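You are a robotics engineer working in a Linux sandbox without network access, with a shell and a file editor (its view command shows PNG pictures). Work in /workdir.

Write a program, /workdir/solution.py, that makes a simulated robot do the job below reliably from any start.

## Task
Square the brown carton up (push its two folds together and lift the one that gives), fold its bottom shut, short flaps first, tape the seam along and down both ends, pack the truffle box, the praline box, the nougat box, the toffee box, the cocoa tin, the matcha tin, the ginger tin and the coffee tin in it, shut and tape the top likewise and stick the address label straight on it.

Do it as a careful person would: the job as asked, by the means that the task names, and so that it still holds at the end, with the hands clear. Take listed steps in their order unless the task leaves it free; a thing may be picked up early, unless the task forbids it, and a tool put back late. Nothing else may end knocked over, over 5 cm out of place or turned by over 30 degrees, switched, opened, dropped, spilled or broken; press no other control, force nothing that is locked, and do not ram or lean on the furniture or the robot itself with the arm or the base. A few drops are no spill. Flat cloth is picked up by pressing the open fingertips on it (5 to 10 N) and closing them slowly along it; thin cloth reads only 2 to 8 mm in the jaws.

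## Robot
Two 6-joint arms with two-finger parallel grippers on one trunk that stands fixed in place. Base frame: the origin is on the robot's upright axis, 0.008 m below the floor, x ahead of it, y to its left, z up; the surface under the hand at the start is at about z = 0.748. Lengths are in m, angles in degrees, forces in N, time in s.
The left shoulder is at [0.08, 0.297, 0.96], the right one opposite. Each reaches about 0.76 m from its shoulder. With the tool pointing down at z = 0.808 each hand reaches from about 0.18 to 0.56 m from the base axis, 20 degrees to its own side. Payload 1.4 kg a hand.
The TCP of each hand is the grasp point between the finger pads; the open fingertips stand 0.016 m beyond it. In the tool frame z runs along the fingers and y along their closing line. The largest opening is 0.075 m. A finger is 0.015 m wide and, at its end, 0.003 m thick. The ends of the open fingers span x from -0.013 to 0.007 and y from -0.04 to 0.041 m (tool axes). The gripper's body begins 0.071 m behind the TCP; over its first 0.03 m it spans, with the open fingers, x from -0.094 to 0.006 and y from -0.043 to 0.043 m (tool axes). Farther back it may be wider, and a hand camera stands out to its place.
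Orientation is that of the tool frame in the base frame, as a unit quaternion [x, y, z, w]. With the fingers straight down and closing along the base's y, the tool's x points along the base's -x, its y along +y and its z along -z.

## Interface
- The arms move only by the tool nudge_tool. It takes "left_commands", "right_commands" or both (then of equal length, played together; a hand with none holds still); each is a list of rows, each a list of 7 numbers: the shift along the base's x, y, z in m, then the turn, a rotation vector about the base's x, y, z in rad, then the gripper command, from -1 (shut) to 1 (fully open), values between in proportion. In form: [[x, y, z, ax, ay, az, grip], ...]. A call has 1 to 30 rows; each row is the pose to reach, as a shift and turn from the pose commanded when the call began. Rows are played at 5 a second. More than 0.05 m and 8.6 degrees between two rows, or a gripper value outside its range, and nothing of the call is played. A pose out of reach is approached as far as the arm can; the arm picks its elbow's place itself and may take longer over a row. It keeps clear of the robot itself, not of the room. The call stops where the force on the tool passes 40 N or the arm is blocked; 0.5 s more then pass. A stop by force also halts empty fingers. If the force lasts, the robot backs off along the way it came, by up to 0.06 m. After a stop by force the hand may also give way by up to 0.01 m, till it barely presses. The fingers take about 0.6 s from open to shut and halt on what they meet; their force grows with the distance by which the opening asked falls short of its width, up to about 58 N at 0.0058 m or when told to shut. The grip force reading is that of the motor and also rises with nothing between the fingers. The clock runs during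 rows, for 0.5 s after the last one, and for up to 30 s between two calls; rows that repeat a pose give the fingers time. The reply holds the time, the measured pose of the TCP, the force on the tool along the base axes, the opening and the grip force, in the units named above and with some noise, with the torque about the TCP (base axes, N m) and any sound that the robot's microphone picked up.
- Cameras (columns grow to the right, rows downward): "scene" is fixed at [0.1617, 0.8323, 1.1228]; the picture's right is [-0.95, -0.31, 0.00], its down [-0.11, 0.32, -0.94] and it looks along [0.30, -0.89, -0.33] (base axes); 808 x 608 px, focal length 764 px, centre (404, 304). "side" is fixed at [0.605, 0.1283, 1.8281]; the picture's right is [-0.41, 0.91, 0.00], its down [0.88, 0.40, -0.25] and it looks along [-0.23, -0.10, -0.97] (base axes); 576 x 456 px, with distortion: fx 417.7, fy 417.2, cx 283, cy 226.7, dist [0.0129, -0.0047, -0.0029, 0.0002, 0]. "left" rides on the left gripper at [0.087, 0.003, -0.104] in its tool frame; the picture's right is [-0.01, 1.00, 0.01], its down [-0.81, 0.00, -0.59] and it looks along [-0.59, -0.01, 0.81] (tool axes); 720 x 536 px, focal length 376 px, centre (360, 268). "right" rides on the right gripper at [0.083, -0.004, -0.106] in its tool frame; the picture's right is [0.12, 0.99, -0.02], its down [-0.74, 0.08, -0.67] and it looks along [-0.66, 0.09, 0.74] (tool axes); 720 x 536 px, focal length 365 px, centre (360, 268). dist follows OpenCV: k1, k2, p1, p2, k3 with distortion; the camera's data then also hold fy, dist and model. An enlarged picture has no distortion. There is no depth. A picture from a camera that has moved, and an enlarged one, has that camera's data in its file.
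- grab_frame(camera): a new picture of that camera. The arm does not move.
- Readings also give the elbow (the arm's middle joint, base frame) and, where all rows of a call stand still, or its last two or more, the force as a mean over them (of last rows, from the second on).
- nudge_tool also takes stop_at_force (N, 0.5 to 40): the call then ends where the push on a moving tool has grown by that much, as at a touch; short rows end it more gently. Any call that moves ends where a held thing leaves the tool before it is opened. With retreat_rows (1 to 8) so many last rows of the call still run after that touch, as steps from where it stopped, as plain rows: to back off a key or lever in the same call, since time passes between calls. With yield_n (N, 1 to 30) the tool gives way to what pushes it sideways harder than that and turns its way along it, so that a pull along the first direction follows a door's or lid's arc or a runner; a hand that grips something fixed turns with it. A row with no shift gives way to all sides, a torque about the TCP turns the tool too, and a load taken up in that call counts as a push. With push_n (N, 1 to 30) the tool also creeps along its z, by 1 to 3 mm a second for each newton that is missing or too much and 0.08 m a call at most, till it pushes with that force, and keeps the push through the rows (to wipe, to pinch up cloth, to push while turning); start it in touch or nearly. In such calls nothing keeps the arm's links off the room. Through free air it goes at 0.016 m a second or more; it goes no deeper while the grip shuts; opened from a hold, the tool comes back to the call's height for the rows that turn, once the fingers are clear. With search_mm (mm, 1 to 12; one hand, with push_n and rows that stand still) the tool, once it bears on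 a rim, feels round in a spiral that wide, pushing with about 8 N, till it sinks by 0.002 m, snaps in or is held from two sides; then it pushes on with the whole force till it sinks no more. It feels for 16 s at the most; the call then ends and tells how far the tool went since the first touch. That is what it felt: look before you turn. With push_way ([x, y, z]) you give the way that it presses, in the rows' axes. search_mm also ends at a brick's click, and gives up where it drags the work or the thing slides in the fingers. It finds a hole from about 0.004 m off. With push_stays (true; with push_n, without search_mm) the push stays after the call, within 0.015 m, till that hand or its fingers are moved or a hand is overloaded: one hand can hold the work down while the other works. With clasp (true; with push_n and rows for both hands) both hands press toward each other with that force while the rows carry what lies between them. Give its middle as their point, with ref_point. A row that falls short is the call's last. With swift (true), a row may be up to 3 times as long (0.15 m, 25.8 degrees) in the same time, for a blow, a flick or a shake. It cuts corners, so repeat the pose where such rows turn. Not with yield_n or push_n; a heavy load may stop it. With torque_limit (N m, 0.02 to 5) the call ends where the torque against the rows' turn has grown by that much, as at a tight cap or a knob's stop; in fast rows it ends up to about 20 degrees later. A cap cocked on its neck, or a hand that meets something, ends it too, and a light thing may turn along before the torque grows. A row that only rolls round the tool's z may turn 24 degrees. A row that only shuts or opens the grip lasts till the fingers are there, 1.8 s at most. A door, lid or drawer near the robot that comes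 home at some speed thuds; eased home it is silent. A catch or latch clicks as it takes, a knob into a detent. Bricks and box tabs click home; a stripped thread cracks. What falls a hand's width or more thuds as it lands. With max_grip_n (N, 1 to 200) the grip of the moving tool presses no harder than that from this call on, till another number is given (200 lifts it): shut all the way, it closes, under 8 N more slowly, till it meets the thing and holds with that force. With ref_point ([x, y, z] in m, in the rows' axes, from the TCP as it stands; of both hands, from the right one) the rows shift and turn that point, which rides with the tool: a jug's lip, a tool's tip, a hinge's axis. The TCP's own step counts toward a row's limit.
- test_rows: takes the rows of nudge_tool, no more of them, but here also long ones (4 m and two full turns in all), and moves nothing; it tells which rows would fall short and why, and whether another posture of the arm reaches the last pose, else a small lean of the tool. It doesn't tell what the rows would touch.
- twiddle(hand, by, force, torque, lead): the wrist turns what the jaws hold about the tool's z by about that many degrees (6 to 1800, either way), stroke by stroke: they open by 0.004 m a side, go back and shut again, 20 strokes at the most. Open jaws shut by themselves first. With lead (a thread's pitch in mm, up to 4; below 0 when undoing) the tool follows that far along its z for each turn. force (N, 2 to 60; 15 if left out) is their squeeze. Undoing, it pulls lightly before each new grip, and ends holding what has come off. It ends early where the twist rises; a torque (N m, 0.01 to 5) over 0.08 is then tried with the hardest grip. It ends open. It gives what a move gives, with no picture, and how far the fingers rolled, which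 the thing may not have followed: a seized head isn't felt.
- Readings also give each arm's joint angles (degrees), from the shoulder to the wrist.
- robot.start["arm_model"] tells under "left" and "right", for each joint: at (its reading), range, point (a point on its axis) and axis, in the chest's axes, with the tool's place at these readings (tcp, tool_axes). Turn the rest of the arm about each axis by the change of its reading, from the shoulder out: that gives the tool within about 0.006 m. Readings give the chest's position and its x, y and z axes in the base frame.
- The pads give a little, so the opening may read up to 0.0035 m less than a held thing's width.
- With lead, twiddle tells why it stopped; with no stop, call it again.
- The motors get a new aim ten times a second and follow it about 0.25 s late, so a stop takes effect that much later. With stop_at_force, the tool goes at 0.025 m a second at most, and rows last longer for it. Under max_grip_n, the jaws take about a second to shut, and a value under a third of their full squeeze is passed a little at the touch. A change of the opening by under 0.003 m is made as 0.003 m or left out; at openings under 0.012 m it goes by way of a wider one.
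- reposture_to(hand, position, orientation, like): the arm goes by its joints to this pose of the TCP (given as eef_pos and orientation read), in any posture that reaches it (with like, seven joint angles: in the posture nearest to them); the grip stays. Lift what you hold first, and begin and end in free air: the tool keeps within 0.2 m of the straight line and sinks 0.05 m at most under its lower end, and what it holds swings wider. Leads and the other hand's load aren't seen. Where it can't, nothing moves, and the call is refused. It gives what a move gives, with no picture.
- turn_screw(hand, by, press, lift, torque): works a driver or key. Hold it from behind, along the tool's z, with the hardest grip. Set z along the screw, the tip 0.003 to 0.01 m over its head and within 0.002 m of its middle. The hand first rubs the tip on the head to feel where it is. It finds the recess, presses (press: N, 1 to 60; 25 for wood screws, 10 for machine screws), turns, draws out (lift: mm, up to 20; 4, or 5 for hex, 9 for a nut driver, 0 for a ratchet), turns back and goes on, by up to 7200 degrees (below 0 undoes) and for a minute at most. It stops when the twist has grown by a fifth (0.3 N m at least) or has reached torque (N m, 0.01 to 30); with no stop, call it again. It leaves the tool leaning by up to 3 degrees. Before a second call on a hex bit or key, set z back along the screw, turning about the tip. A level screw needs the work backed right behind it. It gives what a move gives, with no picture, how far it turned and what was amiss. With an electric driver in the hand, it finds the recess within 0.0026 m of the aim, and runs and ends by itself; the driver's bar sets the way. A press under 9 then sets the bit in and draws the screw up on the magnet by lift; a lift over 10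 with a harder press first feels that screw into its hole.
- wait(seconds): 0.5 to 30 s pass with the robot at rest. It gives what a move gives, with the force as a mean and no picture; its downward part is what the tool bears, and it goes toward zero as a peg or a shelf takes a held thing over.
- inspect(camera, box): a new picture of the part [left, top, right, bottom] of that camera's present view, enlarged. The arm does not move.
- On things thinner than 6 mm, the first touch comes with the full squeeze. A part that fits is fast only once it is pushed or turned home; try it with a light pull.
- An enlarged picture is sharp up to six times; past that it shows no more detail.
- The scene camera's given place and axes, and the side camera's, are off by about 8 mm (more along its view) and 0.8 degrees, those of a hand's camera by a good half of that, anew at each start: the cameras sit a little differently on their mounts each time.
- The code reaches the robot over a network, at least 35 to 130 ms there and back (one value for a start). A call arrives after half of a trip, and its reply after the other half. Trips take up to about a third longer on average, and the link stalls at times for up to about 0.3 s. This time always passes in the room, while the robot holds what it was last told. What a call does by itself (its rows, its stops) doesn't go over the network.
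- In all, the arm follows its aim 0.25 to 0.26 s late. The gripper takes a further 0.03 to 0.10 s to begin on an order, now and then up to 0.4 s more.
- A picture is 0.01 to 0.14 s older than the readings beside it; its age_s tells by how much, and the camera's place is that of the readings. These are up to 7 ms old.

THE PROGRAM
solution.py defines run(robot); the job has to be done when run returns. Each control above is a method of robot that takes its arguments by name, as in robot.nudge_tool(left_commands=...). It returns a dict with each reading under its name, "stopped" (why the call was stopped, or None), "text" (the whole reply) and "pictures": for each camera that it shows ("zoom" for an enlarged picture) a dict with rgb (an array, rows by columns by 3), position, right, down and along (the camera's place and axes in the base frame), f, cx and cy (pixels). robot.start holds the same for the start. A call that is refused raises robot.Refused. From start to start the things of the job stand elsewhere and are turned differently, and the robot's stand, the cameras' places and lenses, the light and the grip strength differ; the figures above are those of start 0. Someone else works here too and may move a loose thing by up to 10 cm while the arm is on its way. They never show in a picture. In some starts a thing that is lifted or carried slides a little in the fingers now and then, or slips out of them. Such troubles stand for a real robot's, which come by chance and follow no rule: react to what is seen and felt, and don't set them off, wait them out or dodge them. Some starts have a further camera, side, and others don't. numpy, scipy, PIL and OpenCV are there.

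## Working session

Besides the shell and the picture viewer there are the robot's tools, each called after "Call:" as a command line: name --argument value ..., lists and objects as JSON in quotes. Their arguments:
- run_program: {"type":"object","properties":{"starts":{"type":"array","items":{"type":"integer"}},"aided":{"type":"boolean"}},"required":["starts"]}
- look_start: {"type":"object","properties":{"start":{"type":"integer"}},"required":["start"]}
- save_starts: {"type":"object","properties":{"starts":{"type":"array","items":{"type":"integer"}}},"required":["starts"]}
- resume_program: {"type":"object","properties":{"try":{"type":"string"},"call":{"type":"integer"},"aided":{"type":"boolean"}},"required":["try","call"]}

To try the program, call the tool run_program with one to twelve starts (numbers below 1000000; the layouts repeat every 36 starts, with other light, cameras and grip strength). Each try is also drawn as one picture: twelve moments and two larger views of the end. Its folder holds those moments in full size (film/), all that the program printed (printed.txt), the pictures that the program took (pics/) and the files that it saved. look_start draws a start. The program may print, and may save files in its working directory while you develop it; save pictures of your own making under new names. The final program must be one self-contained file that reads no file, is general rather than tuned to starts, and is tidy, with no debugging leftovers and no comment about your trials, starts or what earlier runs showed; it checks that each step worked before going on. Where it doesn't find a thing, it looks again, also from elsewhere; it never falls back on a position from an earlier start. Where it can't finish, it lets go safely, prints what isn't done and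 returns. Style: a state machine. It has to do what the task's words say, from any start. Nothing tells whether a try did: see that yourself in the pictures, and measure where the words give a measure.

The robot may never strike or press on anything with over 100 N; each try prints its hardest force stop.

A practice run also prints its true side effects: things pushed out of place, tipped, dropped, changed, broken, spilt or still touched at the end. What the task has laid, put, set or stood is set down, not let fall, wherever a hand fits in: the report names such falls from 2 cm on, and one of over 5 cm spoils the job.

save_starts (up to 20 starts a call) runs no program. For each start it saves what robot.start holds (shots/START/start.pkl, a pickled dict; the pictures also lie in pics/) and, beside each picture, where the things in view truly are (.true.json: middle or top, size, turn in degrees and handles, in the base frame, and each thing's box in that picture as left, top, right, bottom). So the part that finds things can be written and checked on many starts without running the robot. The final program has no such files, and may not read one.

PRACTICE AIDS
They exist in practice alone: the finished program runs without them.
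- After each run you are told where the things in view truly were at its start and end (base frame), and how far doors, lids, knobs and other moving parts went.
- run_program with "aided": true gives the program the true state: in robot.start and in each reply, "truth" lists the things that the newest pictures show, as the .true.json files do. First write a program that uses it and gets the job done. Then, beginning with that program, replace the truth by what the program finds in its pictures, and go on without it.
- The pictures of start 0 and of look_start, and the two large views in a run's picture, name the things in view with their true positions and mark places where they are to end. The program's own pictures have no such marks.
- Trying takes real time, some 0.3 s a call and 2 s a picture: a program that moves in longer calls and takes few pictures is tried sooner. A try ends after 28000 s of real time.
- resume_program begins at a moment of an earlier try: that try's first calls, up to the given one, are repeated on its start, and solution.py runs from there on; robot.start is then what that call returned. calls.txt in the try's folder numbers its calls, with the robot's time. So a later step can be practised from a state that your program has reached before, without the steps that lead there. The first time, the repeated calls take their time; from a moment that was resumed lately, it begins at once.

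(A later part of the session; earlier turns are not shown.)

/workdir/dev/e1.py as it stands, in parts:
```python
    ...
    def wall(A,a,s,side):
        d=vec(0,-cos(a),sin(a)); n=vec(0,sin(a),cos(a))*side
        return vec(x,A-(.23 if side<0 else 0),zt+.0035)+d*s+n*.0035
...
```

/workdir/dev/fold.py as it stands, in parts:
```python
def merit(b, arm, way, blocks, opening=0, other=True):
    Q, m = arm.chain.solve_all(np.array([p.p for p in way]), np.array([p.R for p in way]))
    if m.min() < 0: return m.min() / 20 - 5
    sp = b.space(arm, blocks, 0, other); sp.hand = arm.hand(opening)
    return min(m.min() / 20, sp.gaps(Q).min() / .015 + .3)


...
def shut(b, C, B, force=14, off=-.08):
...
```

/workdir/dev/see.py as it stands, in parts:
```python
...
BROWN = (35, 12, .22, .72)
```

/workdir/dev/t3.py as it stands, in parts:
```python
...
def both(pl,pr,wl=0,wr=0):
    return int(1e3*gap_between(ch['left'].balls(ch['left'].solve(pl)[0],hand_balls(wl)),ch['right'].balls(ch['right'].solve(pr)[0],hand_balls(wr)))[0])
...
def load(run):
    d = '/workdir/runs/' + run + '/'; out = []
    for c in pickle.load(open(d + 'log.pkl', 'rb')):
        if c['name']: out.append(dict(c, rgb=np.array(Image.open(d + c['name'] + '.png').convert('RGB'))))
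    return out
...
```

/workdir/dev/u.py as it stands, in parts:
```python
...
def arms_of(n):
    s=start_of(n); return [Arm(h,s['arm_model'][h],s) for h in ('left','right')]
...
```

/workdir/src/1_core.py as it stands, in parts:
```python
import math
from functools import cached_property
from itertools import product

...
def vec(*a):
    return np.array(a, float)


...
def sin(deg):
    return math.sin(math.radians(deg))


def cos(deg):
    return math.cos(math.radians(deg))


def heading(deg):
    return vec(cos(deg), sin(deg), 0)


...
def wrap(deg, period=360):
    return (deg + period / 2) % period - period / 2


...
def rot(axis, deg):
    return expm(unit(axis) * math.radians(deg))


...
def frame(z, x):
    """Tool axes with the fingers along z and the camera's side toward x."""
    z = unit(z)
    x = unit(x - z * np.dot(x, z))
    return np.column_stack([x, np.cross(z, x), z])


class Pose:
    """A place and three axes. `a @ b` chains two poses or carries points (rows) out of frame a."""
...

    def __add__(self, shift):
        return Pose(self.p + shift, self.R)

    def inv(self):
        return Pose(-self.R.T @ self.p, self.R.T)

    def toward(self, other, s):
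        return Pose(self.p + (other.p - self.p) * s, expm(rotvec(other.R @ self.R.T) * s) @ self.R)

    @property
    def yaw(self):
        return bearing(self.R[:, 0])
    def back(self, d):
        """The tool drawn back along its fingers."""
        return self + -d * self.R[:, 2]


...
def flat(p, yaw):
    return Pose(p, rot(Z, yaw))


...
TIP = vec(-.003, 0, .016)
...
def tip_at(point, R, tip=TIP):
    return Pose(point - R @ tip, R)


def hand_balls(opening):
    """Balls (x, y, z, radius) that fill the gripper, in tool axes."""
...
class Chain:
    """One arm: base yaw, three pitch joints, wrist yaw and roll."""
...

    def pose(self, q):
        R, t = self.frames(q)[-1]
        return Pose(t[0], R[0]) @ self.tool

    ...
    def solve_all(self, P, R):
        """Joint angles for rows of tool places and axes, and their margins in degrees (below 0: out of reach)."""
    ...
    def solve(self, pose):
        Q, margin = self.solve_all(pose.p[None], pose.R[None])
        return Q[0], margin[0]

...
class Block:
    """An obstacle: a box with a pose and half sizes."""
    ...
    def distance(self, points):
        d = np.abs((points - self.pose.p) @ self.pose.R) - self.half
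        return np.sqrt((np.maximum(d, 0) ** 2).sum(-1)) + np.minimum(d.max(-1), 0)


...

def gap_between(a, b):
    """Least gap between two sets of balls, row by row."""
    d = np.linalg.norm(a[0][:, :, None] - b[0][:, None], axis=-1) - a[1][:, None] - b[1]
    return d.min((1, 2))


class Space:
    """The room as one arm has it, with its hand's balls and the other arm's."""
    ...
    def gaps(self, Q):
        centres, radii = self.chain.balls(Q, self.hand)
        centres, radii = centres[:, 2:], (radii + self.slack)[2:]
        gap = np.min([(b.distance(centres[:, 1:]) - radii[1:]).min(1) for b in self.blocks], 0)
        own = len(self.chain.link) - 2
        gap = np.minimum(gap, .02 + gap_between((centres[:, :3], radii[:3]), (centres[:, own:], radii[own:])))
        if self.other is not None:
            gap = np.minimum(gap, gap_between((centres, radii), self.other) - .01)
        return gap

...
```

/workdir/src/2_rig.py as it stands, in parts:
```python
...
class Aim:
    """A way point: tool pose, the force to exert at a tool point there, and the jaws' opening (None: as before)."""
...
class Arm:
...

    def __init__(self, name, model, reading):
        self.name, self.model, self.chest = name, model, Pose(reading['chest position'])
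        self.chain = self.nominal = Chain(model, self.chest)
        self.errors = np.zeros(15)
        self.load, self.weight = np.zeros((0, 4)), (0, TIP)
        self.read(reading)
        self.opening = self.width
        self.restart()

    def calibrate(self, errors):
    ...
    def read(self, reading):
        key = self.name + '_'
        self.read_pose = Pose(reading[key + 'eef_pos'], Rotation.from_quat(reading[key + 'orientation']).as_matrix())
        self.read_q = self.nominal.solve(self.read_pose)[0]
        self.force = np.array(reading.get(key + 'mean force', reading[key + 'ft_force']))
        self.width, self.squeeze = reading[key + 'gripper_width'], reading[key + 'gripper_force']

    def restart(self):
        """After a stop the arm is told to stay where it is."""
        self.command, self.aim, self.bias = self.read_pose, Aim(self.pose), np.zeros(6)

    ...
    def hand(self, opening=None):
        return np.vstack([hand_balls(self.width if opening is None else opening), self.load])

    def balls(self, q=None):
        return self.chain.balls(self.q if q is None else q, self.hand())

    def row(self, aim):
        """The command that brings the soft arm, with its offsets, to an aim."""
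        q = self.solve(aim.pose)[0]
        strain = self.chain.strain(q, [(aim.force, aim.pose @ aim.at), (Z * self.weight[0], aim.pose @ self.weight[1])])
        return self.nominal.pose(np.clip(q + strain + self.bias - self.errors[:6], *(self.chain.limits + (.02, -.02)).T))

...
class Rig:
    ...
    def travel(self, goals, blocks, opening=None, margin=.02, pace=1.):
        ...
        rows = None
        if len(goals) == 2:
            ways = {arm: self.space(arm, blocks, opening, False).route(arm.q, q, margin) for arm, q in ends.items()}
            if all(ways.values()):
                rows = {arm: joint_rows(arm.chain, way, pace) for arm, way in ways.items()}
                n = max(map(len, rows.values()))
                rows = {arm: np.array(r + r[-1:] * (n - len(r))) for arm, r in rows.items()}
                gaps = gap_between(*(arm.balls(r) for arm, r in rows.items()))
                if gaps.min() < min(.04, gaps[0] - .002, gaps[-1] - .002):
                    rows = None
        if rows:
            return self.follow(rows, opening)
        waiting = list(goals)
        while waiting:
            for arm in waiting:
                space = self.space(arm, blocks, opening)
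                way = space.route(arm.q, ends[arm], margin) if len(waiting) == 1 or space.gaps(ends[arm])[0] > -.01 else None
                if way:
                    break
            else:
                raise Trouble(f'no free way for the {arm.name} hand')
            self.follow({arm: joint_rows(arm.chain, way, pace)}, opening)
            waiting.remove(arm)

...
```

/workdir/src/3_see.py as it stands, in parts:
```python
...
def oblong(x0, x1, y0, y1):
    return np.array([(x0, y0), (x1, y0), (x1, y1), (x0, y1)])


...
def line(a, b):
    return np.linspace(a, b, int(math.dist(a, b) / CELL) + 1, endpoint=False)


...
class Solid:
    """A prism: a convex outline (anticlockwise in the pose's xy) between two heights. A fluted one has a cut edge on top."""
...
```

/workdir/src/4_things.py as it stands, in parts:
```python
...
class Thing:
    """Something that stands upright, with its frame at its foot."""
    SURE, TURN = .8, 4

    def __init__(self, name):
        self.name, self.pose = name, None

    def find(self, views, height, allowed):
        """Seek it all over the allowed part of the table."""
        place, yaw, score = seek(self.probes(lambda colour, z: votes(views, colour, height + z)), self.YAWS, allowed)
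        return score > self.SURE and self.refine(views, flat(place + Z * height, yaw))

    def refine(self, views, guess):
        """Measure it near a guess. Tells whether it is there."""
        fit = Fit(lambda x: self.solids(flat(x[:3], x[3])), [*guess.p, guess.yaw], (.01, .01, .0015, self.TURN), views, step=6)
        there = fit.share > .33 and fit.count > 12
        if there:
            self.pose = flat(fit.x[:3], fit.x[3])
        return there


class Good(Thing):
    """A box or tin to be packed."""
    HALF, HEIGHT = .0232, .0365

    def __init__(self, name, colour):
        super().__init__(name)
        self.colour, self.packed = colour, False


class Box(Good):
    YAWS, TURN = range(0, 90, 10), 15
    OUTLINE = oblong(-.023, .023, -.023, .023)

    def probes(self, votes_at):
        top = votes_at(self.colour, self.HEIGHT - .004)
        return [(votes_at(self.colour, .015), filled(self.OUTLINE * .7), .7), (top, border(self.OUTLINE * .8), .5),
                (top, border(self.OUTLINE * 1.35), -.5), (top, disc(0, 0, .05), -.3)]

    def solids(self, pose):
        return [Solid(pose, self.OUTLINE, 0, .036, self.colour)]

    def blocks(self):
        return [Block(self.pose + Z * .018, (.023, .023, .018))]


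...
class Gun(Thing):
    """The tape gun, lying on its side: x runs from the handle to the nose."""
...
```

```bash
cd /workdir; cat > src/5_carton.py <<'E'


# ---------------------------------------------------------------- the carton

LONG, SHORT, WALL, FLAP, BOARD, SLOT = .23, .16, .101, .08, .0035, .0043
ENDS, SIDES = ('right', 'left'), ('front', 'back')


class Carton:
    """The carton. Its frame lies amid the hinges of the open end, z out of that end, x toward the right wall."""

    def __init__(self, pose=Pose(), corner=90, closed=False, folds=None):
        self.pose, self.corner, self.closed = pose, corner, closed
        self.folds = dict.fromkeys(ENDS + SIDES, 0) | (folds or {})
        self.depth = WALL + (BOARD if closed else FLAP)

    def changed(self, pose=None, corner=None, **folds):
        return Carton(pose or self.pose, corner or self.corner, self.closed, self.folds | folds)

    def placed(self, foot, yaw, lying=False):
        """On the table with the middle of its walls over a point: open end up, or lying on its front wall."""
        if not lying:
            return self.changed(flat(foot + Z * self.depth, yaw))
        R = rot(Z, yaw) @ rot(X, 90)
        return self.changed(Pose(foot + Z * (BOARD + SHORT / 2 * sin(self.corner)) + R[:, 2] * WALL / 2, R))

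    @property
    def lying(self):
        return self.pose.R[2, 2] < .7

    @property
    def middle(self):
        return self.pose @ vec(0, 0, -WALL / 2)

    @property
    def foot(self):
        return vec(*self.middle[:2], self.points()[:, 2].min())

    def points(self):
        """Points all over the room that it takes."""
        u, v, w = np.mgrid[-.5:.5:8j, -.5:.5:6j, -self.depth:FLAP * cos(min(self.folds.values())):8j].reshape(3, -1)
        return self.pose @ np.column_stack([u * (LONG + 2 * BOARD) + v * SHORT * cos(self.corner),
                                            v * (SHORT * sin(self.corner) + 2 * BOARD), w])

    def hinge(self, side):
        """Frame on the middle of a flap's hinge, x out of the wall, and half the hinge's length."""
        across, sign = heading(self.corner), 1 if side in ('right', 'back') else -1
        if side in SIDES:
            return self.pose @ flat(sign * across * SHORT / 2, sign * 90), LONG / 2
        return self.pose @ flat(vec(sign * LONG / 2, 0, -BOARD), self.corner - sign * 90), SHORT / 2

    def flap(self, side, fold):
        """Frame on the middle of the hinge: z toward the flap's free edge, x out of its outer face."""
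        return self.hinge(side)[0] @ Pose(R=rot(Y, -fold))

    def blocks(self, without=()):
        blocks = []
        for side, fold in self.folds.items():
            hinge, half = self.hinge(side)
            blocks.append(Block(hinge @ Pose((BOARD / 2, 0, -self.depth / 2)), (BOARD / 2, half, self.depth / 2)))
            if side not in without:
                blocks.append(Block(self.flap(side, fold) @ Pose((BOARD / 2, 0, FLAP / 2)), (BOARD / 2, half, FLAP / 2)))
        return blocks

    def solids(self):
        solids = []
        for side, fold in self.folds.items():
            hinge, half = self.hinge(side)
            height, sheet = WALL - 2 * BOARD * (side in ENDS), oblong(0, BOARD, SLOT - half, half - SLOT)
            far = hinge @ Pose((0, 0, -height), rot(X, 180) @ rot(Y, -90 * self.closed))
            solids += [Solid(hinge, oblong(0, BOARD, -half, half), -height, 0, BROWN),
                       Solid(hinge @ Pose(R=rot(Y, -fold)), sheet, 0, FLAP, BROWN, fold < 75),
                       Solid(far, sheet, 0, FLAP, BROWN, not self.closed)]
        return solids
E
cd dev; python3 t9.py; ./q <<'E'
from u import *
L=arms_of(0)[0]; H=hand_balls(.06)
for zt in (.73,.75):
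  for lean in (0,20,30,40,50,55,60,70,80):
    R=rot(Y,-lean)@frame(-Z,-X); r=np.arange(.1,.85,.005); P=np.column_stack([.06+r,r*0+.3,r*0+zt+.024])-R@vec(-.003,0,.008)
    Q,m=L.chain.solve_all(P,np.tile(R,(len(r),1,1))); print(zt,lean,r[m>3][[0,-1]],'clear %.3f'%(((H[:,:3]@R.T+P[0])[:,2]-H[:,3]).min()-zt))
import json
o=[]
for s in range(18):
    T={}
    for f in glob.glob(f'/workdir/shots/{s}/pics/*.true.json')+glob.glob(f'/workdir/shots/{s+36}/pics/*.true.json'):
        for t in json.load(open(f))['things']: T[t['name']]=t
    o+=[(round(math.dist(t['centre'][:2],(.06,.3)),3),round(math.dist(t['centre'][:2],(.06,-.3)),2),s,k[-3:]) for k,t in T.items() if k.endswith(('tin','box'))]
print(sorted(o)[::-1][:14],len(o),np.percentile([k[0] for k in o],[25,50,75]))
E
```

```text
1 6.6s tab 1.3 tru 1.1/0.7 2,1|pra 1.2/0.7 1,1|nou 1.1/0.6 2,2|tof 1.3/0.7 3,0|coc 1.5/0.6 4|mat 1.6/0.6 2|gin 1.3/0.6 1|cof 1.4/0.7 1|gun 1.3/0.8 3,0|fee 1.1/0.6 2,-0|car 1.1/0.8
2 6.3s tab 1.3 tru 0.6/0.0 MISSED|pra 1.1/0.6 2,1|nou 0.9/0.6 6,0|tof 1.1/0.5 3,0|coc 1.4/0.6 1|mat 1.1/0.5 2|gin 1.5/0.6 3|cof 1.3/0.6 3|gun 1.3/0.7 2,0|fee 0.9/0.6 7,-0|car 1.4/0.7
4 6.8s tab 0.9 tru 1.1/0.7 1,-2|pra 1.1/0.7 1,-0|nou 1.3/0.8 2,-0|tof 1.4/0.7 2,-0|coc 1.5/0.8 4|mat 1.5/0.6 1|gin 1.2/0.5 3|cof 1.6/0.6 2|gun 1.4/0.8 1,1|fee 1.2/0.5 4,1|car 1.4/0.9
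7 6.8s tab 1.2 tru 1.1/0.6 4,0|pra 1.3/0.8 1,-0|nou 1.2/0.8 0,-0|tof 1.3/0.7 1,0|coc 1.5/0.5 1|mat 1.6/0.6 0|gin 1.6/0.6 2|cof 1.5/0.6 2|gun 1.4/0.8 2,1|fee 1.3/0.6 2,0|car 1.4/0.9
9 6.1s tab 0.9 tru 0.7/0.0 MISSED|pra 1.1/0.5 3,1|nou 1.2/0.7 3,-0|tof 1.2/0.7 3,0|coc 1.4/0.6 3|mat 1.6/0.7 2|gin 1.3/0.5 2|cof 1.1/0.6 2|gun 1.2/0.8 3,1|fee 1.1/0.5 7,1|car 1.3/0.8
10 6.5s tab 1.2 tru 1.2/0.7 2,-0|pra 1.2/0.6 2,1|nou 1.3/0.8 3,1|tof 1.0/0.8 2,1|coc 1.7/0.8 1|mat 1.6/0.7 1|gin 1.8/0.8 2|cof 1.1/0.6 5|gun 1.4/0.7 4,0|fee 1.2/0.7 4,1|car 1.2/0.6
11 6.5s tab 1.4 tru 1.0/0.5 1,-5|pra 0.9/0.6 6,0|nou 1.2/0.7 1,-0|tof 1.2/0.4 0,-5|coc 1.4/0.5 2|mat 1.4/0.5 1|gin 1.7/0.8 3|cof 1.6/0.6 2|gun 1.4/0.7 3,0|fee 1.1/0.5 2,0|car 1.2/0.9
13 6.0s tab 1.5 tru 1.0/0.7 1,-0|pra 1.1/0.7 1,0|nou 1.3/0.8 2,-1|tof 1.0/0.2 MISSED|coc 1.5/0.6 2|mat 1.4/0.6 1|gin 1.4/0.4 0|cof 1.4/0.6 1|gun 1.4/0.8 1,0|fee 1.3/0.5 0,0|car 1.2/0.8
14 5.7s tab 1.0 tru 1.2/0.8 1,0|pra 1.1/0.6 2,1|nou 1.3/0.7 4,2|tof 1.3/0.7 2,0|coc 1.7/0.8 0|mat 1.3/0.6 4|gin 1.6/0.6 1|cof 1.7/0.7 1|gun 1.4/0.8 1,-0|fee 0.9/0.6 3,-0|car 1.4/0.9
15 6.5s tab 1.3 tru 1.1/0.7 2,1|pra 1.1/0.8 2,1|nou 1.3/0.9 3,-0|tof 1.2/0.9 2,0|coc 1.6/0.6 2|mat 1.7/0.6 3|gin 1.2/0.5 3|cof 1.5/0.8 3|gun 1.5/0.8 2,0|fee 1.3/0.6 5,-0|car 1.3/0.9
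16 6.0s tab 1.1 tru 0.9/0.6 0,-0|pra 0.9/0.7 1,-0|nou 1.0/0.8 2,-0|tof 1.3/0.8 1,-1|coc 1.3/0.7 1|mat 1.2/0.8 1|gin 1.3/0.8 2|cof 0.8/0.6 1|gun 1.4/0.7 2,-0|fee 1.1/0.6 5,0|car 1.3/0.7
17 7.0s tab 1.3 tru 1.2/0.8 2,0|pra 1.0/0.7 4,0|nou 1.2/0.9 3,1|tof 1.2/0.7 2,-2|coc 1.6/0.6 5|mat 1.2/0.6 5|gin 1.7/0.7 2|cof 1.6/0.6 4|gun 1.4/0.8 2,-0|fee 1.3/0.6 7,-0|car 1.2/0.7
0.73 0 [0.1  0.49] clear 0.016
0.73 20 [0.16  0.575] clear 0.014
0.73 30 [0.205 0.62 ] clear 0.014
0.73 40 [0.25 0.66] clear 0.013
0.73 50 [0.285 0.695] clear 0.011
0.73 55 [0.295 0.71 ] clear -0.003
0.73 60 [0.34  0.725] clear -0.017
0.73 70 [0.44  0.745] clear -0.044
0.73 80 [0.53  0.755] clear -0.070
0.75 0 [0.1   0.485] clear 0.016
0.75 20 [0.145 0.575] clear 0.014
0.75 30 [0.195 0.615] clear 0.014
0.75 40 [0.245 0.66 ] clear 0.013
0.75 50 [0.285 0.695] clear 0.011
0.75 55 [0.3  0.71] clear -0.003
0.75 60 [0.31  0.725] clear -0.017
0.75 70 [0.42  0.745] clear -0.044
0.75 80 [0.52 0.76] clear -0.070
[(0.723, 0.87, 15, 'tin'), (0.714, 0.91, 2, 'tin'), (0.71, 0.93, 13, 'box'), (0.698, 0.88, 1, 'tin'), (0.695, 0.74, 15, 'box'), (0.687, 0.74, 11, 'tin'), (0.672, 0.89, 6, 'tin'), (0.671, 0.72, 6, 'box'), (0.662, 0.73, 13, 'tin'), (0.662, 0.64, 10, 'tin'), (0.642, 0.81, 15, 'tin'), (0.641, 0.96, 11, 'box'), (0.64, 0.99, 2, 'box'), (0.633, 0.74, 10, 'box')] 144 [0.353 0.457 0.566]
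```

```bash
cd /workdir; python3 - <<'E'
import re
s=open('src/1_core.py').read()
s=s.replace("from functools import cached_property\n","from collections import Counter\nfrom functools import cache, cached_property\n")
s=s.replace("gap_between((centres, radii), self.other) - .01)","gap_between((centres, radii), self.other))")
s=s.replace('''    def pose(self, q):
        R, t = self.frames(q)[-1]''','''    def pose(self, q):
        R, t = self.frames(q)[-1]''')
open('src/1_core.py','w').write(s)
s=open('src/2_rig.py').read()
s=s.replace('''    def toward(self, other, s):
        pose = self''','''    def __add__(self, shift):
        return Aim(self.pose + shift, self.force, self.opening, self.at)

    def exerting(self, force=(0, 0, 0), opening=None):
        return Aim(self.pose, force, opening, self.at)

    def within(self, frame):
        return Aim(frame @ self.pose, frame.R @ self.force, self.opening, self.at)

    def toward(self, other, s):
        pose = self''')
s=s.replace('''    def __init__(self, name, model, reading):
        self.name, self.model, self.chest = name, model, Pose(reading['chest position'])
        self.chain = self.nominal = Chain(model, self.chest)
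        self.errors = np.zeros(15)
        self.load, self.weight = np.zeros((0, 4)), (0, TIP)
        self.read(reading)
        self.opening = self.width
        self.restart()
''','''    def __init__(self, name, model, reading):
        self.name, self.model, self.chest = name, model, Pose(reading['chest position'])
        self.chain = self.nominal = Chain(model, self.chest)
        self.side, self.errors = np.sign(self.chain.base[1]), np.zeros(15)
        self.held = self.grip = None
        self.read(reading)
        self.opening = self.width
        self.restart()
''')
s=s.replace('''        return np.vstack([hand_balls(self.width if opening is None else opening), self.load])

    def balls(self, q=None):
        return self.chain.balls(self.q if q is None else q, self.hand())
''','''        balls = hand_balls(self.width if opening is None else opening)
        return np.vstack([balls, self.held.balls(self.grip.inv())]) if self.held else balls

    def balls(self, Q=None, hand=None):
        """The room that the other arm has to leave to this one."""
        centres, radii = self.chain.balls(self.q if Q is None else Q, self.hand() if hand is None else hand)
        return centres, radii + .02 * (np.arange(len(radii)) < len(self.chain.link) + len(hand_balls(0)))
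''')
s=s.replace('''        strain = self.chain.strain(q, [(aim.force, aim.pose @ aim.at), (Z * self.weight[0], aim.pose @ self.weight[1])])
''','''        forces = [(aim.force, aim.pose @ aim.at)]
        if self.held:
            forces.append((Z * self.held.WEIGHT, aim.pose @ self.grip.inv() @ self.held.BALANCE))
        strain = self.chain.strain(q, forces)
''')
s=s.replace("if gaps.min() < min(.04, gaps[0]","if gaps.min() < min(.03, gaps[0]")
s=s.replace("space.gaps(ends[arm])[0] > -.01 else None","gap_between(\n                    arm.balls(ends[arm]), space.other)[0] > 0 else None")
open('src/2_rig.py','w').write(s)
s=open('src/4_things.py').read()
s=s.replace('''            self.pose = flat(fit.x[:3], fit.x[3])
        return there
''','''            self.pose = flat(fit.x[:3], fit.x[3])
        return there

    def balls(self, pose):
        return np.column_stack([pose @ self.BALLS[:, :3], self.BALLS[:, 3]])
''')
s=s.replace("    HALF, HEIGHT = .0232, .0365\n","    HEIGHT, WEIGHT, BALANCE, BALLS = .0365, .4, vec(0, 0, .018), np.array([(0, 0, .018, .028)])\n")
s=s.replace("YAWS, TURN = range(0, 90, 10), 15","YAWS, TURN, SURE = range(0, 90, 10), 15, .5").replace("SURE, TURN = .8, 4","SURE, TURN = .65, 4")
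open('src/4_things.py','w').write(s)
E
cat > src/6_plans.py <<'E'


# ---------------------------------------------------------------- choosing how a hand does a step

def attitudes(step, steepest=90):
    """Tool axes that point down or lean up to so far, with every roll."""
    return np.array([rot(heading(toward), lean) @ DOWN @ rot(Z, roll) for lean in range(0, steepest + 1, step)
                     for toward in np.linspace(0, 360, max(1, round(360 / step * sin(lean))), endpoint=False)
                     for roll in range(0, 360, step)])


DOWN = frame(-Z, -X)
ATTITUDES = attitudes(15)
PAD = vec(-.003, 0, .006)
FINGER_TIP = np.array([(x, y, .016) for x in (-.013, .007) for y in (-.0023, .0023)])


def touch(point, R, way, force=0):
    """The shut fingertips bear on a point, with the corner or edge that is foremost along a way."""
    ahead = FINGER_TIP @ (way @ R)
    at = FINGER_TIP[ahead > ahead.max() - 1e-4].mean(0)
    return Aim(tip_at(point, R, at), way * force, None, at)


def ease(gap):
    """1 for a gap that is ample, 0 for one that is too tight."""
    return np.minimum(gap / .015 + .3, 1)


class Step:
    """One hand's way through a step. Its merit is 1 at best, and 0 or less where it can't be done."""

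    def __init__(self, merit=-1., arm=None, aims=(), hand=None):
        self.merit, self.arm, self.aims, self.hand = merit, arm, aims, hand

    @cached_property
    def swept(self):
        """Centres and radii of all the room that the arm needs on the way."""
        centres, radii = self.arm.balls(np.array([self.arm.solve(aim.pose)[0] for aim in self.aims]), self.hand)
        return centres.reshape(1, -1, 3), np.tile(radii, len(centres))


class Plan:
    """All the ways (a cost and aims each) in which a hand could do a step, in a frame that is placed later."""

    def __init__(self, ways, opening=0, near=(), load=None):
        costs, self.ways = zip(*ways)
        self.P, self.R = (np.array([[getattr(aim.pose, part) for aim in way] for way in self.ways]) for part in 'pR')
        self.hand = hand_balls(opening)
        room = np.ones(len(costs))
        for block in near:
            centres = self.P[:, :, None] + self.hand[:, :3] @ self.R.swapaxes(2, 3)
            room = np.minimum(room, ease((block.distance(centres) - self.hand[:, 3])[..., 8:].min((1, 2))))
        self.kept = np.flatnonzero(room > 0)
        self.P, self.R, self.room, self.worth = (k[self.kept] for k in (self.P, self.R, room, np.exp(-np.array(costs))))
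        self.hand = self.hand if load is None else np.vstack([self.hand, load])

    def best(self, arm, frames, blocks, other=None, least=0.):
        """The best way for an arm, with the plan's frame in one place or in one for each aim."""
        frames = frames if isinstance(frames, list) else [frames] * self.P.shape[1]
        p, R = np.array([f.p for f in frames]), np.array([f.R for f in frames])
        Q, margin = arm.chain.solve_all(((R @ self.P[..., None])[..., 0] + p).reshape(-1, 3), (R @ self.R).reshape(-1, 3, 3))
        Q, bound = Q.reshape(-1, len(frames), 6), np.minimum(margin.reshape(-1, len(frames)).min(1) / 16, self.room)
        order, space, chosen = np.argsort(-bound * self.worth), Space(arm.chain, self.hand, blocks, other), None
        for start in range(0, len(order), 12):
            some = order[start:start + 12]
            if bound[some[0]] * self.worth[some[0]] <= least:
                break
            merits = np.minimum(bound[some], ease(space.gaps(Q[some].reshape(-1, 6)).reshape(len(some), -1).min(1))) * self.worth[some]
            if merits.max() > least:
                least, chosen = float(merits.max()), self.ways[self.kept[some[merits.argmax()]]]
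        return Step(least, arm, [aim.within(f) for aim, f in zip(chosen, frames)], self.hand) if chosen else Step()


def finest(steps):
    return max(steps, key=lambda step: step.merit)


def pick_best(choices, merit):
    """Of (worth, choice) pairs, the choice for which worth times merit is most, or None. merit(choice, least) is 1 at most."""
    best, chosen = 0, None
    for worth, choice in sorted(choices, key=lambda pair: -pair[0]):
        if worth <= best * 1.03:
            break
        value = worth * merit(choice, best / worth)
        if value > best:
            best, chosen = value, choice
    return chosen


# ---------------------------------------------------------------- the ways of each step

@cache
def squaring_plan(side, off):
    """The frame lies on the table under the left fold, x toward the right one.

    Aims: beside the fold, at it, then through the corner angles of OPENING, then bending the walls over.
    """
    def way(turn, tilt):
        def tip(x, z, lean, force=0):
            return touch(vec(x, off, z), rot(X, tilt) @ rot(Y, -side * lean) @ frame(-Z, turn * Y), -Z).exerting(X * side * force)

        if side > 0:
            opening = [tip(-.0035 * sin(a), .0015, np.interp(a, (30, 75), (24, 34)), f) for a, f in OPENING]
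            return [tip(-.016, .0015, 24), tip(-.004, .0015, 24), *(aim + -X * .004 for aim in opening),
                    tip(-.007, .05, 40), *(tip(-.006, .05, 58) for _ in BENDING)]
        opening = [tip(LONG + .004 + SHORT * cos(a), .003 + SHORT * sin(a) - max(a - 45, 0) / 4500, 24, f) for a, f in OPENING]
        bending = [tip(LONG + .001 + (.007 - .05 * cos(a)) / sin(a) + .135 * cos(a), .135 * sin(a), 24) for a in BENDING]
        return [tip(LONG + SHORT + .016, .0085, 24), tip(LONG + SHORT + .004, .0085, 24), *opening, bending[0], *bending]

    return Plan((abs(tilt) / 25, way(turn, tilt)) for turn in (1, -1) for tilt in range(-30, 31, 10))


OPENING = ((15, 17), (30, 7), (45, 4), (60, 3), (75, 2), (90, 1.5))
BENDING = (90, 100, 110, 120, 130)


@cache
def pinch_plan(side, corner, leads):
    """In the carton's frame: the jaws come over a flap's free edge, then hold it, bent outward by each of the leads."""
    carton = Carton(corner=corner)
    hinge, half = carton.hinge(side)

    def way(turn, slant, off, share):
        poses = [hinge @ Pose((BOARD / 2, off, .057), rot(Y, lead * share) @ rot(X, slant) @ frame(-Z, turn * Y)) for lead in leads]
        return [Aim(pose) for pose in [poses[0].back(.05 / cos(slant) ** .5), *poses]]

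    ways = ((abs(slant) / 400 + abs(off) * 3 + abs(share - 1) / 5, way(turn, slant, off, share)) for turn, slant, off, share in product(
        (1, -1), range(-60, 61, 12), np.linspace(-.4, .4, 5) * half, (.5, 1, 1.4) if any(leads) else (1,)))
    return Plan(ways, .04, carton.blocks([side]) + [Block(hinge @ Pose((BOARD / 2, 0, .03)), (0, half, .03))])


@cache
def edge_plan(side, start=0):
    """In the carton's frame: the fingertips lie across a flap's free edge and press it down along its arc."""
    carton = Carton(folds=dict.fromkeys(ENDS, 95 * (side in SIDES)) | {'front': 45 * (side == 'back')})
    hinge, half = carton.hinge(side)
    force, lowest = (8, -.045) if side in ENDS else (10, .003)
    arc = [(rot(Y, -a) @ vec(BOARD * min(.5 + a / 60, 1), 0, FLAP) + X * .008 * (a / 52) ** 2, np.interp(a, (20, 50), (force, 4)))
           for a in [start] + [a for a in (6, 13, 22, 32, 42, 52) if a > start + 4]]
    points = [(arc[0][0] + Z * .014, 0), *arc, *((vec(-.056, 0, z), 4) for z in np.linspace(.03, lowest, 5 if side in ENDS else 3))]
    ways = ((abs(lean) / 300 + abs(off) * 2, [Aim(tip_at(p + Y * off, rot(X, lean) @ frame(-Z, X)), -Z * f).within(hinge) for p, f in points])
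            for lean in range(-40, 41, 10) for off in np.linspace(-.5, .5, 5) * half)
    return Plan(ways, 0, carton.blocks([side] + ['front'] * (side == 'back')))


@cache
def squeeze_plan(side):
    """In the carton's frame: the open jaws come down astride an end wall and its bent flap, and close on both."""
    carton = Carton(folds=dict.fromkeys(ENDS, 70))
    points = ((-.012, .05, 0), (-.012, 0, 3), (-.012, -.03, 3), (-.003, -.03, 0))

    def way(turn, lean, tilt, off):
        R = rot(X, lean) @ rot(Y, tilt) @ frame(-Z, turn * Y)
        return [Aim(tip_at(vec(x, off, z), R), -Z * f).within(carton.hinge(side)[0]) for x, z, f in points]

    return Plan(((abs(k[1]) / 200 + abs(k[2]) / 70 + abs(k[3]) * 2, way(*k)) for k in product(
        (1, -1), range(-40, 41, 10), (-10, 0, 10), (-.04, -.02, 0, .02, .04))), Arm.FULL, carton.blocks([side]))


@cache
def shutting_plan():
    """In the carton's frame: the open hand comes down astride the seam's left end and holds both long flaps shut."""
    def way(lean):
        R = rot(Y, lean) @ DOWN
        return [touch(vec(-.08, 0, BOARD + z), R, -Z).exerting(-Z * force, opening) for z, force, opening in (
            (.075, 0, .075), (.04, 2, .075), (.02, 6, .075), (.01, 8, .06), (0, 10, .05), (0, 14, .05))]

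    return Plan(((abs(lean + 10) / 200, way(lean)) for lean in range(-50, 31, 10)), Arm.FULL, Carton(folds=SHUT).blocks(SIDES))


SHUT = dict.fromkeys(ENDS + SIDES, 90)


@cache
def dab_plan(*points):
    """In the carton's frame: the shut fingertips come down on points of its top."""
    return Plan(((1 + R[2, 2] + abs(R[2, 0]) * .2, [touch(vec(*p, BOARD), R, -Z) for p in points]) for R in attitudes(15, 45)),
                0, Carton(folds=SHUT).blocks())


def gun_grip(reverse):
    """The tool on the gun's handle; reversed, its camera is on the side of the roll."""
    return Pose((-.045 if reverse else -.065, -.0175, .026), frame(sin(20) * X - cos(20) * Z, X if reverse else -X))


@cache
def gun_plan(reverse):
    return Plan([(0, [Aim(gun_grip(reverse) + Z * .06), Aim(gun_grip(reverse))])], .045)


def rolling(grip, x, z, pitch, force=(0, 0, 0)):
    """In the carton's frame: the gun's roller on the line of the seam, the gun pitched about it."""
    R = rot(Y, pitch + 90) @ rot(X, 90)
    return Aim(tip_at(vec(x, 0, z), R, Gun.ROLLER) @ grip, force, None, grip.inv() @ Gun.ROLLER)


AT_WALL, ON_TOP = LONG / 2 + BOARD + Gun.ROLLER_RADIUS, BOARD + Gun.ROLLER_RADIUS
TAPING = ((AT_WALL + .03, -.053, 10), (AT_WALL, -.053, 10), (AT_WALL, .01, 10), (.06, ON_TOP, 0), (0, ON_TOP, -10),
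          (-.05, ON_TOP, -25), (-.1, ON_TOP, -52), (-AT_WALL, .005, -55), (-AT_WALL, -.073, -55), (-AT_WALL - .03, -.073, -34))


@cache
def taping_plan(first=0):
    grip = gun_grip(True)
    return Plan([(0, [rolling(grip, *k) for k in TAPING[first:]])], .02, load=Gun('').balls(grip.inv()))


PIVOT = vec(0, -.0575, -.0225)


@cache
def pivot_plan(side):
    """The frame lies amid the two fingertips that hold the carton by its end walls."""
    wall = -X * side * (LONG / 2 + BOARD)
    steep = [R for R in ATTITUDES if R[0, 2] * side > .3]
    return Plan(((.3 - min(abs(R[0, 0]), .3) - .1 * R[0, 2] * side + .1, [touch(wall, R, X * side)] * 7) for R in steep),
                0, [Block(Pose(), (LONG / 2 + BOARD, .2, .2))])


def good_grip(tilt, short=0., high=0.):
    """The tool on a good, tilted about the jaws' closing line."""
    return tip_at(vec(-short, 0, Good.HEIGHT - .007 + high), rot(Y, -tilt) @ DOWN, PAD)


@cache
def picking_plan(square, tilt, short=0., askew=False):
    """In a good's frame: from above to the grip. A box is taken by its faces, unless that may be askew."""
    grip = good_grip(tilt, short, -.004 * (0 < short < .012 or 25 < tilt < 53))
    yaws = range(0, 360, 90 if square and not askew else 10)
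    return Plan(((square * abs(wrap(yaw, 90)) / 25, [Aim(pose).within(flat((0, 0, 0), yaw)) for pose in (grip.back(.02) + Z * .035, grip)])
                 for yaw in yaws), .066)


@cache
def packing_plan(tilt, x, y, z, square):
    """In the carton's frame: a good goes down between the flaps to its place."""
    def way(yaw, cant, entry):
        grip = flat((0, 0, 0), yaw) @ good_grip(tilt)
        above, there = Pose((x / 2, y / 2 + entry / 1200, FLAP + .02), rot(X, entry)), Pose((x, y, z + .025 * abs(sin(cant))), rot(X, cant))
        return [Aim(above.toward(there, s) @ grip) for s in (0, .25, .5, .75, 1)]

    yaws = (0, 180) if square else (-20, -10, 0, 10, 20, 160, 170, 180, 190, 200)
    return Plan(((abs(cant) / 30 + abs(entry) / 200 + abs(wrap(yaw, 180)) / 100, way(yaw, cant, entry))
                 for yaw, cant, entry in product(yaws, (-10, -5, 0, 5, 10), range(-30, 31, 10))), .056, Carton(closed=True).blocks())


def label_grip(skew, dip, turn):
    """The tool on the label's free end, in the label's frame."""
    return tip_at(vec(-.038, 0, 0), frame(heading(skew) * cos(dip) - Z * sin(dip), turn * heading(skew + 90)))


@cache
def label_plan(*how):
    grip = label_grip(*how)
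    return Plan([(0, [Aim(grip + -heading(how[0] / 2) * .04), Aim(grip), Aim(grip + vec(-.045, 0, .05))])], .02)
E
cd dev; ./q <<'E'
from u import *
for phi in (10,-55):
    t=-X; gx, gy = sin(phi) * t - cos(phi) * Z, -cos(phi) * t - sin(phi) * Z
    print(np.column_stack([gx,gy,np.cross(gx,gy)])-rot(Y,phi+90)@rot(X,90))
for f,a in ((squaring_plan,(1,0)),(pinch_plan,('back',75,(20,20,20,10,0))),(pinch_plan,('left',90,(0,0))),(edge_plan,('right',)),(edge_plan,('back',)),(squeeze_plan,('left',)),(shutting_plan,()),(dab_plan,((0,.06),)),(pivot_plan,(1,)),(picking_plan,(False,10)),(packing_plan,(10,.03,.02,-.0975,True)),(packing_plan,(10,.03,0,-.0975,False))):
    t0=time.time(); p=f(*a); print(f.__name__,len(p.ways),len(p.kept),'best %.2f'%(p.room*p.worth).max(),'%.2fs'%(time.time()-t0))
E
```

```text
[[-0.  0. -0.]
 [-0. -0.  0.]
 [ 0. -0.  0.]]
[[ 0.  0. -0.]
 [ 0. -0.  0.]
 [-0.  0. -0.]]
squaring_plan 14 14 best 1.00 0.01s
pinch_plan 330 225 best 1.00 0.11s
pinch_plan 110 68 best 1.00 0.02s
edge_plan 45 17 best 1.00 0.03s
edge_plan 45 45 best 1.00 0.03s
squeeze_plan 270 62 best 0.92 0.05s
shutting_plan 9 9 best 1.00 0.00s
dab_plan 864 815 best 1.00 0.04s
pivot_plan 840 581 best 0.99 0.03s
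picking_plan 36 36 best 1.00 0.00s
packing_plan 70 56 best 0.59 0.02s
packing_plan 350 210 best 0.59 0.11s
```

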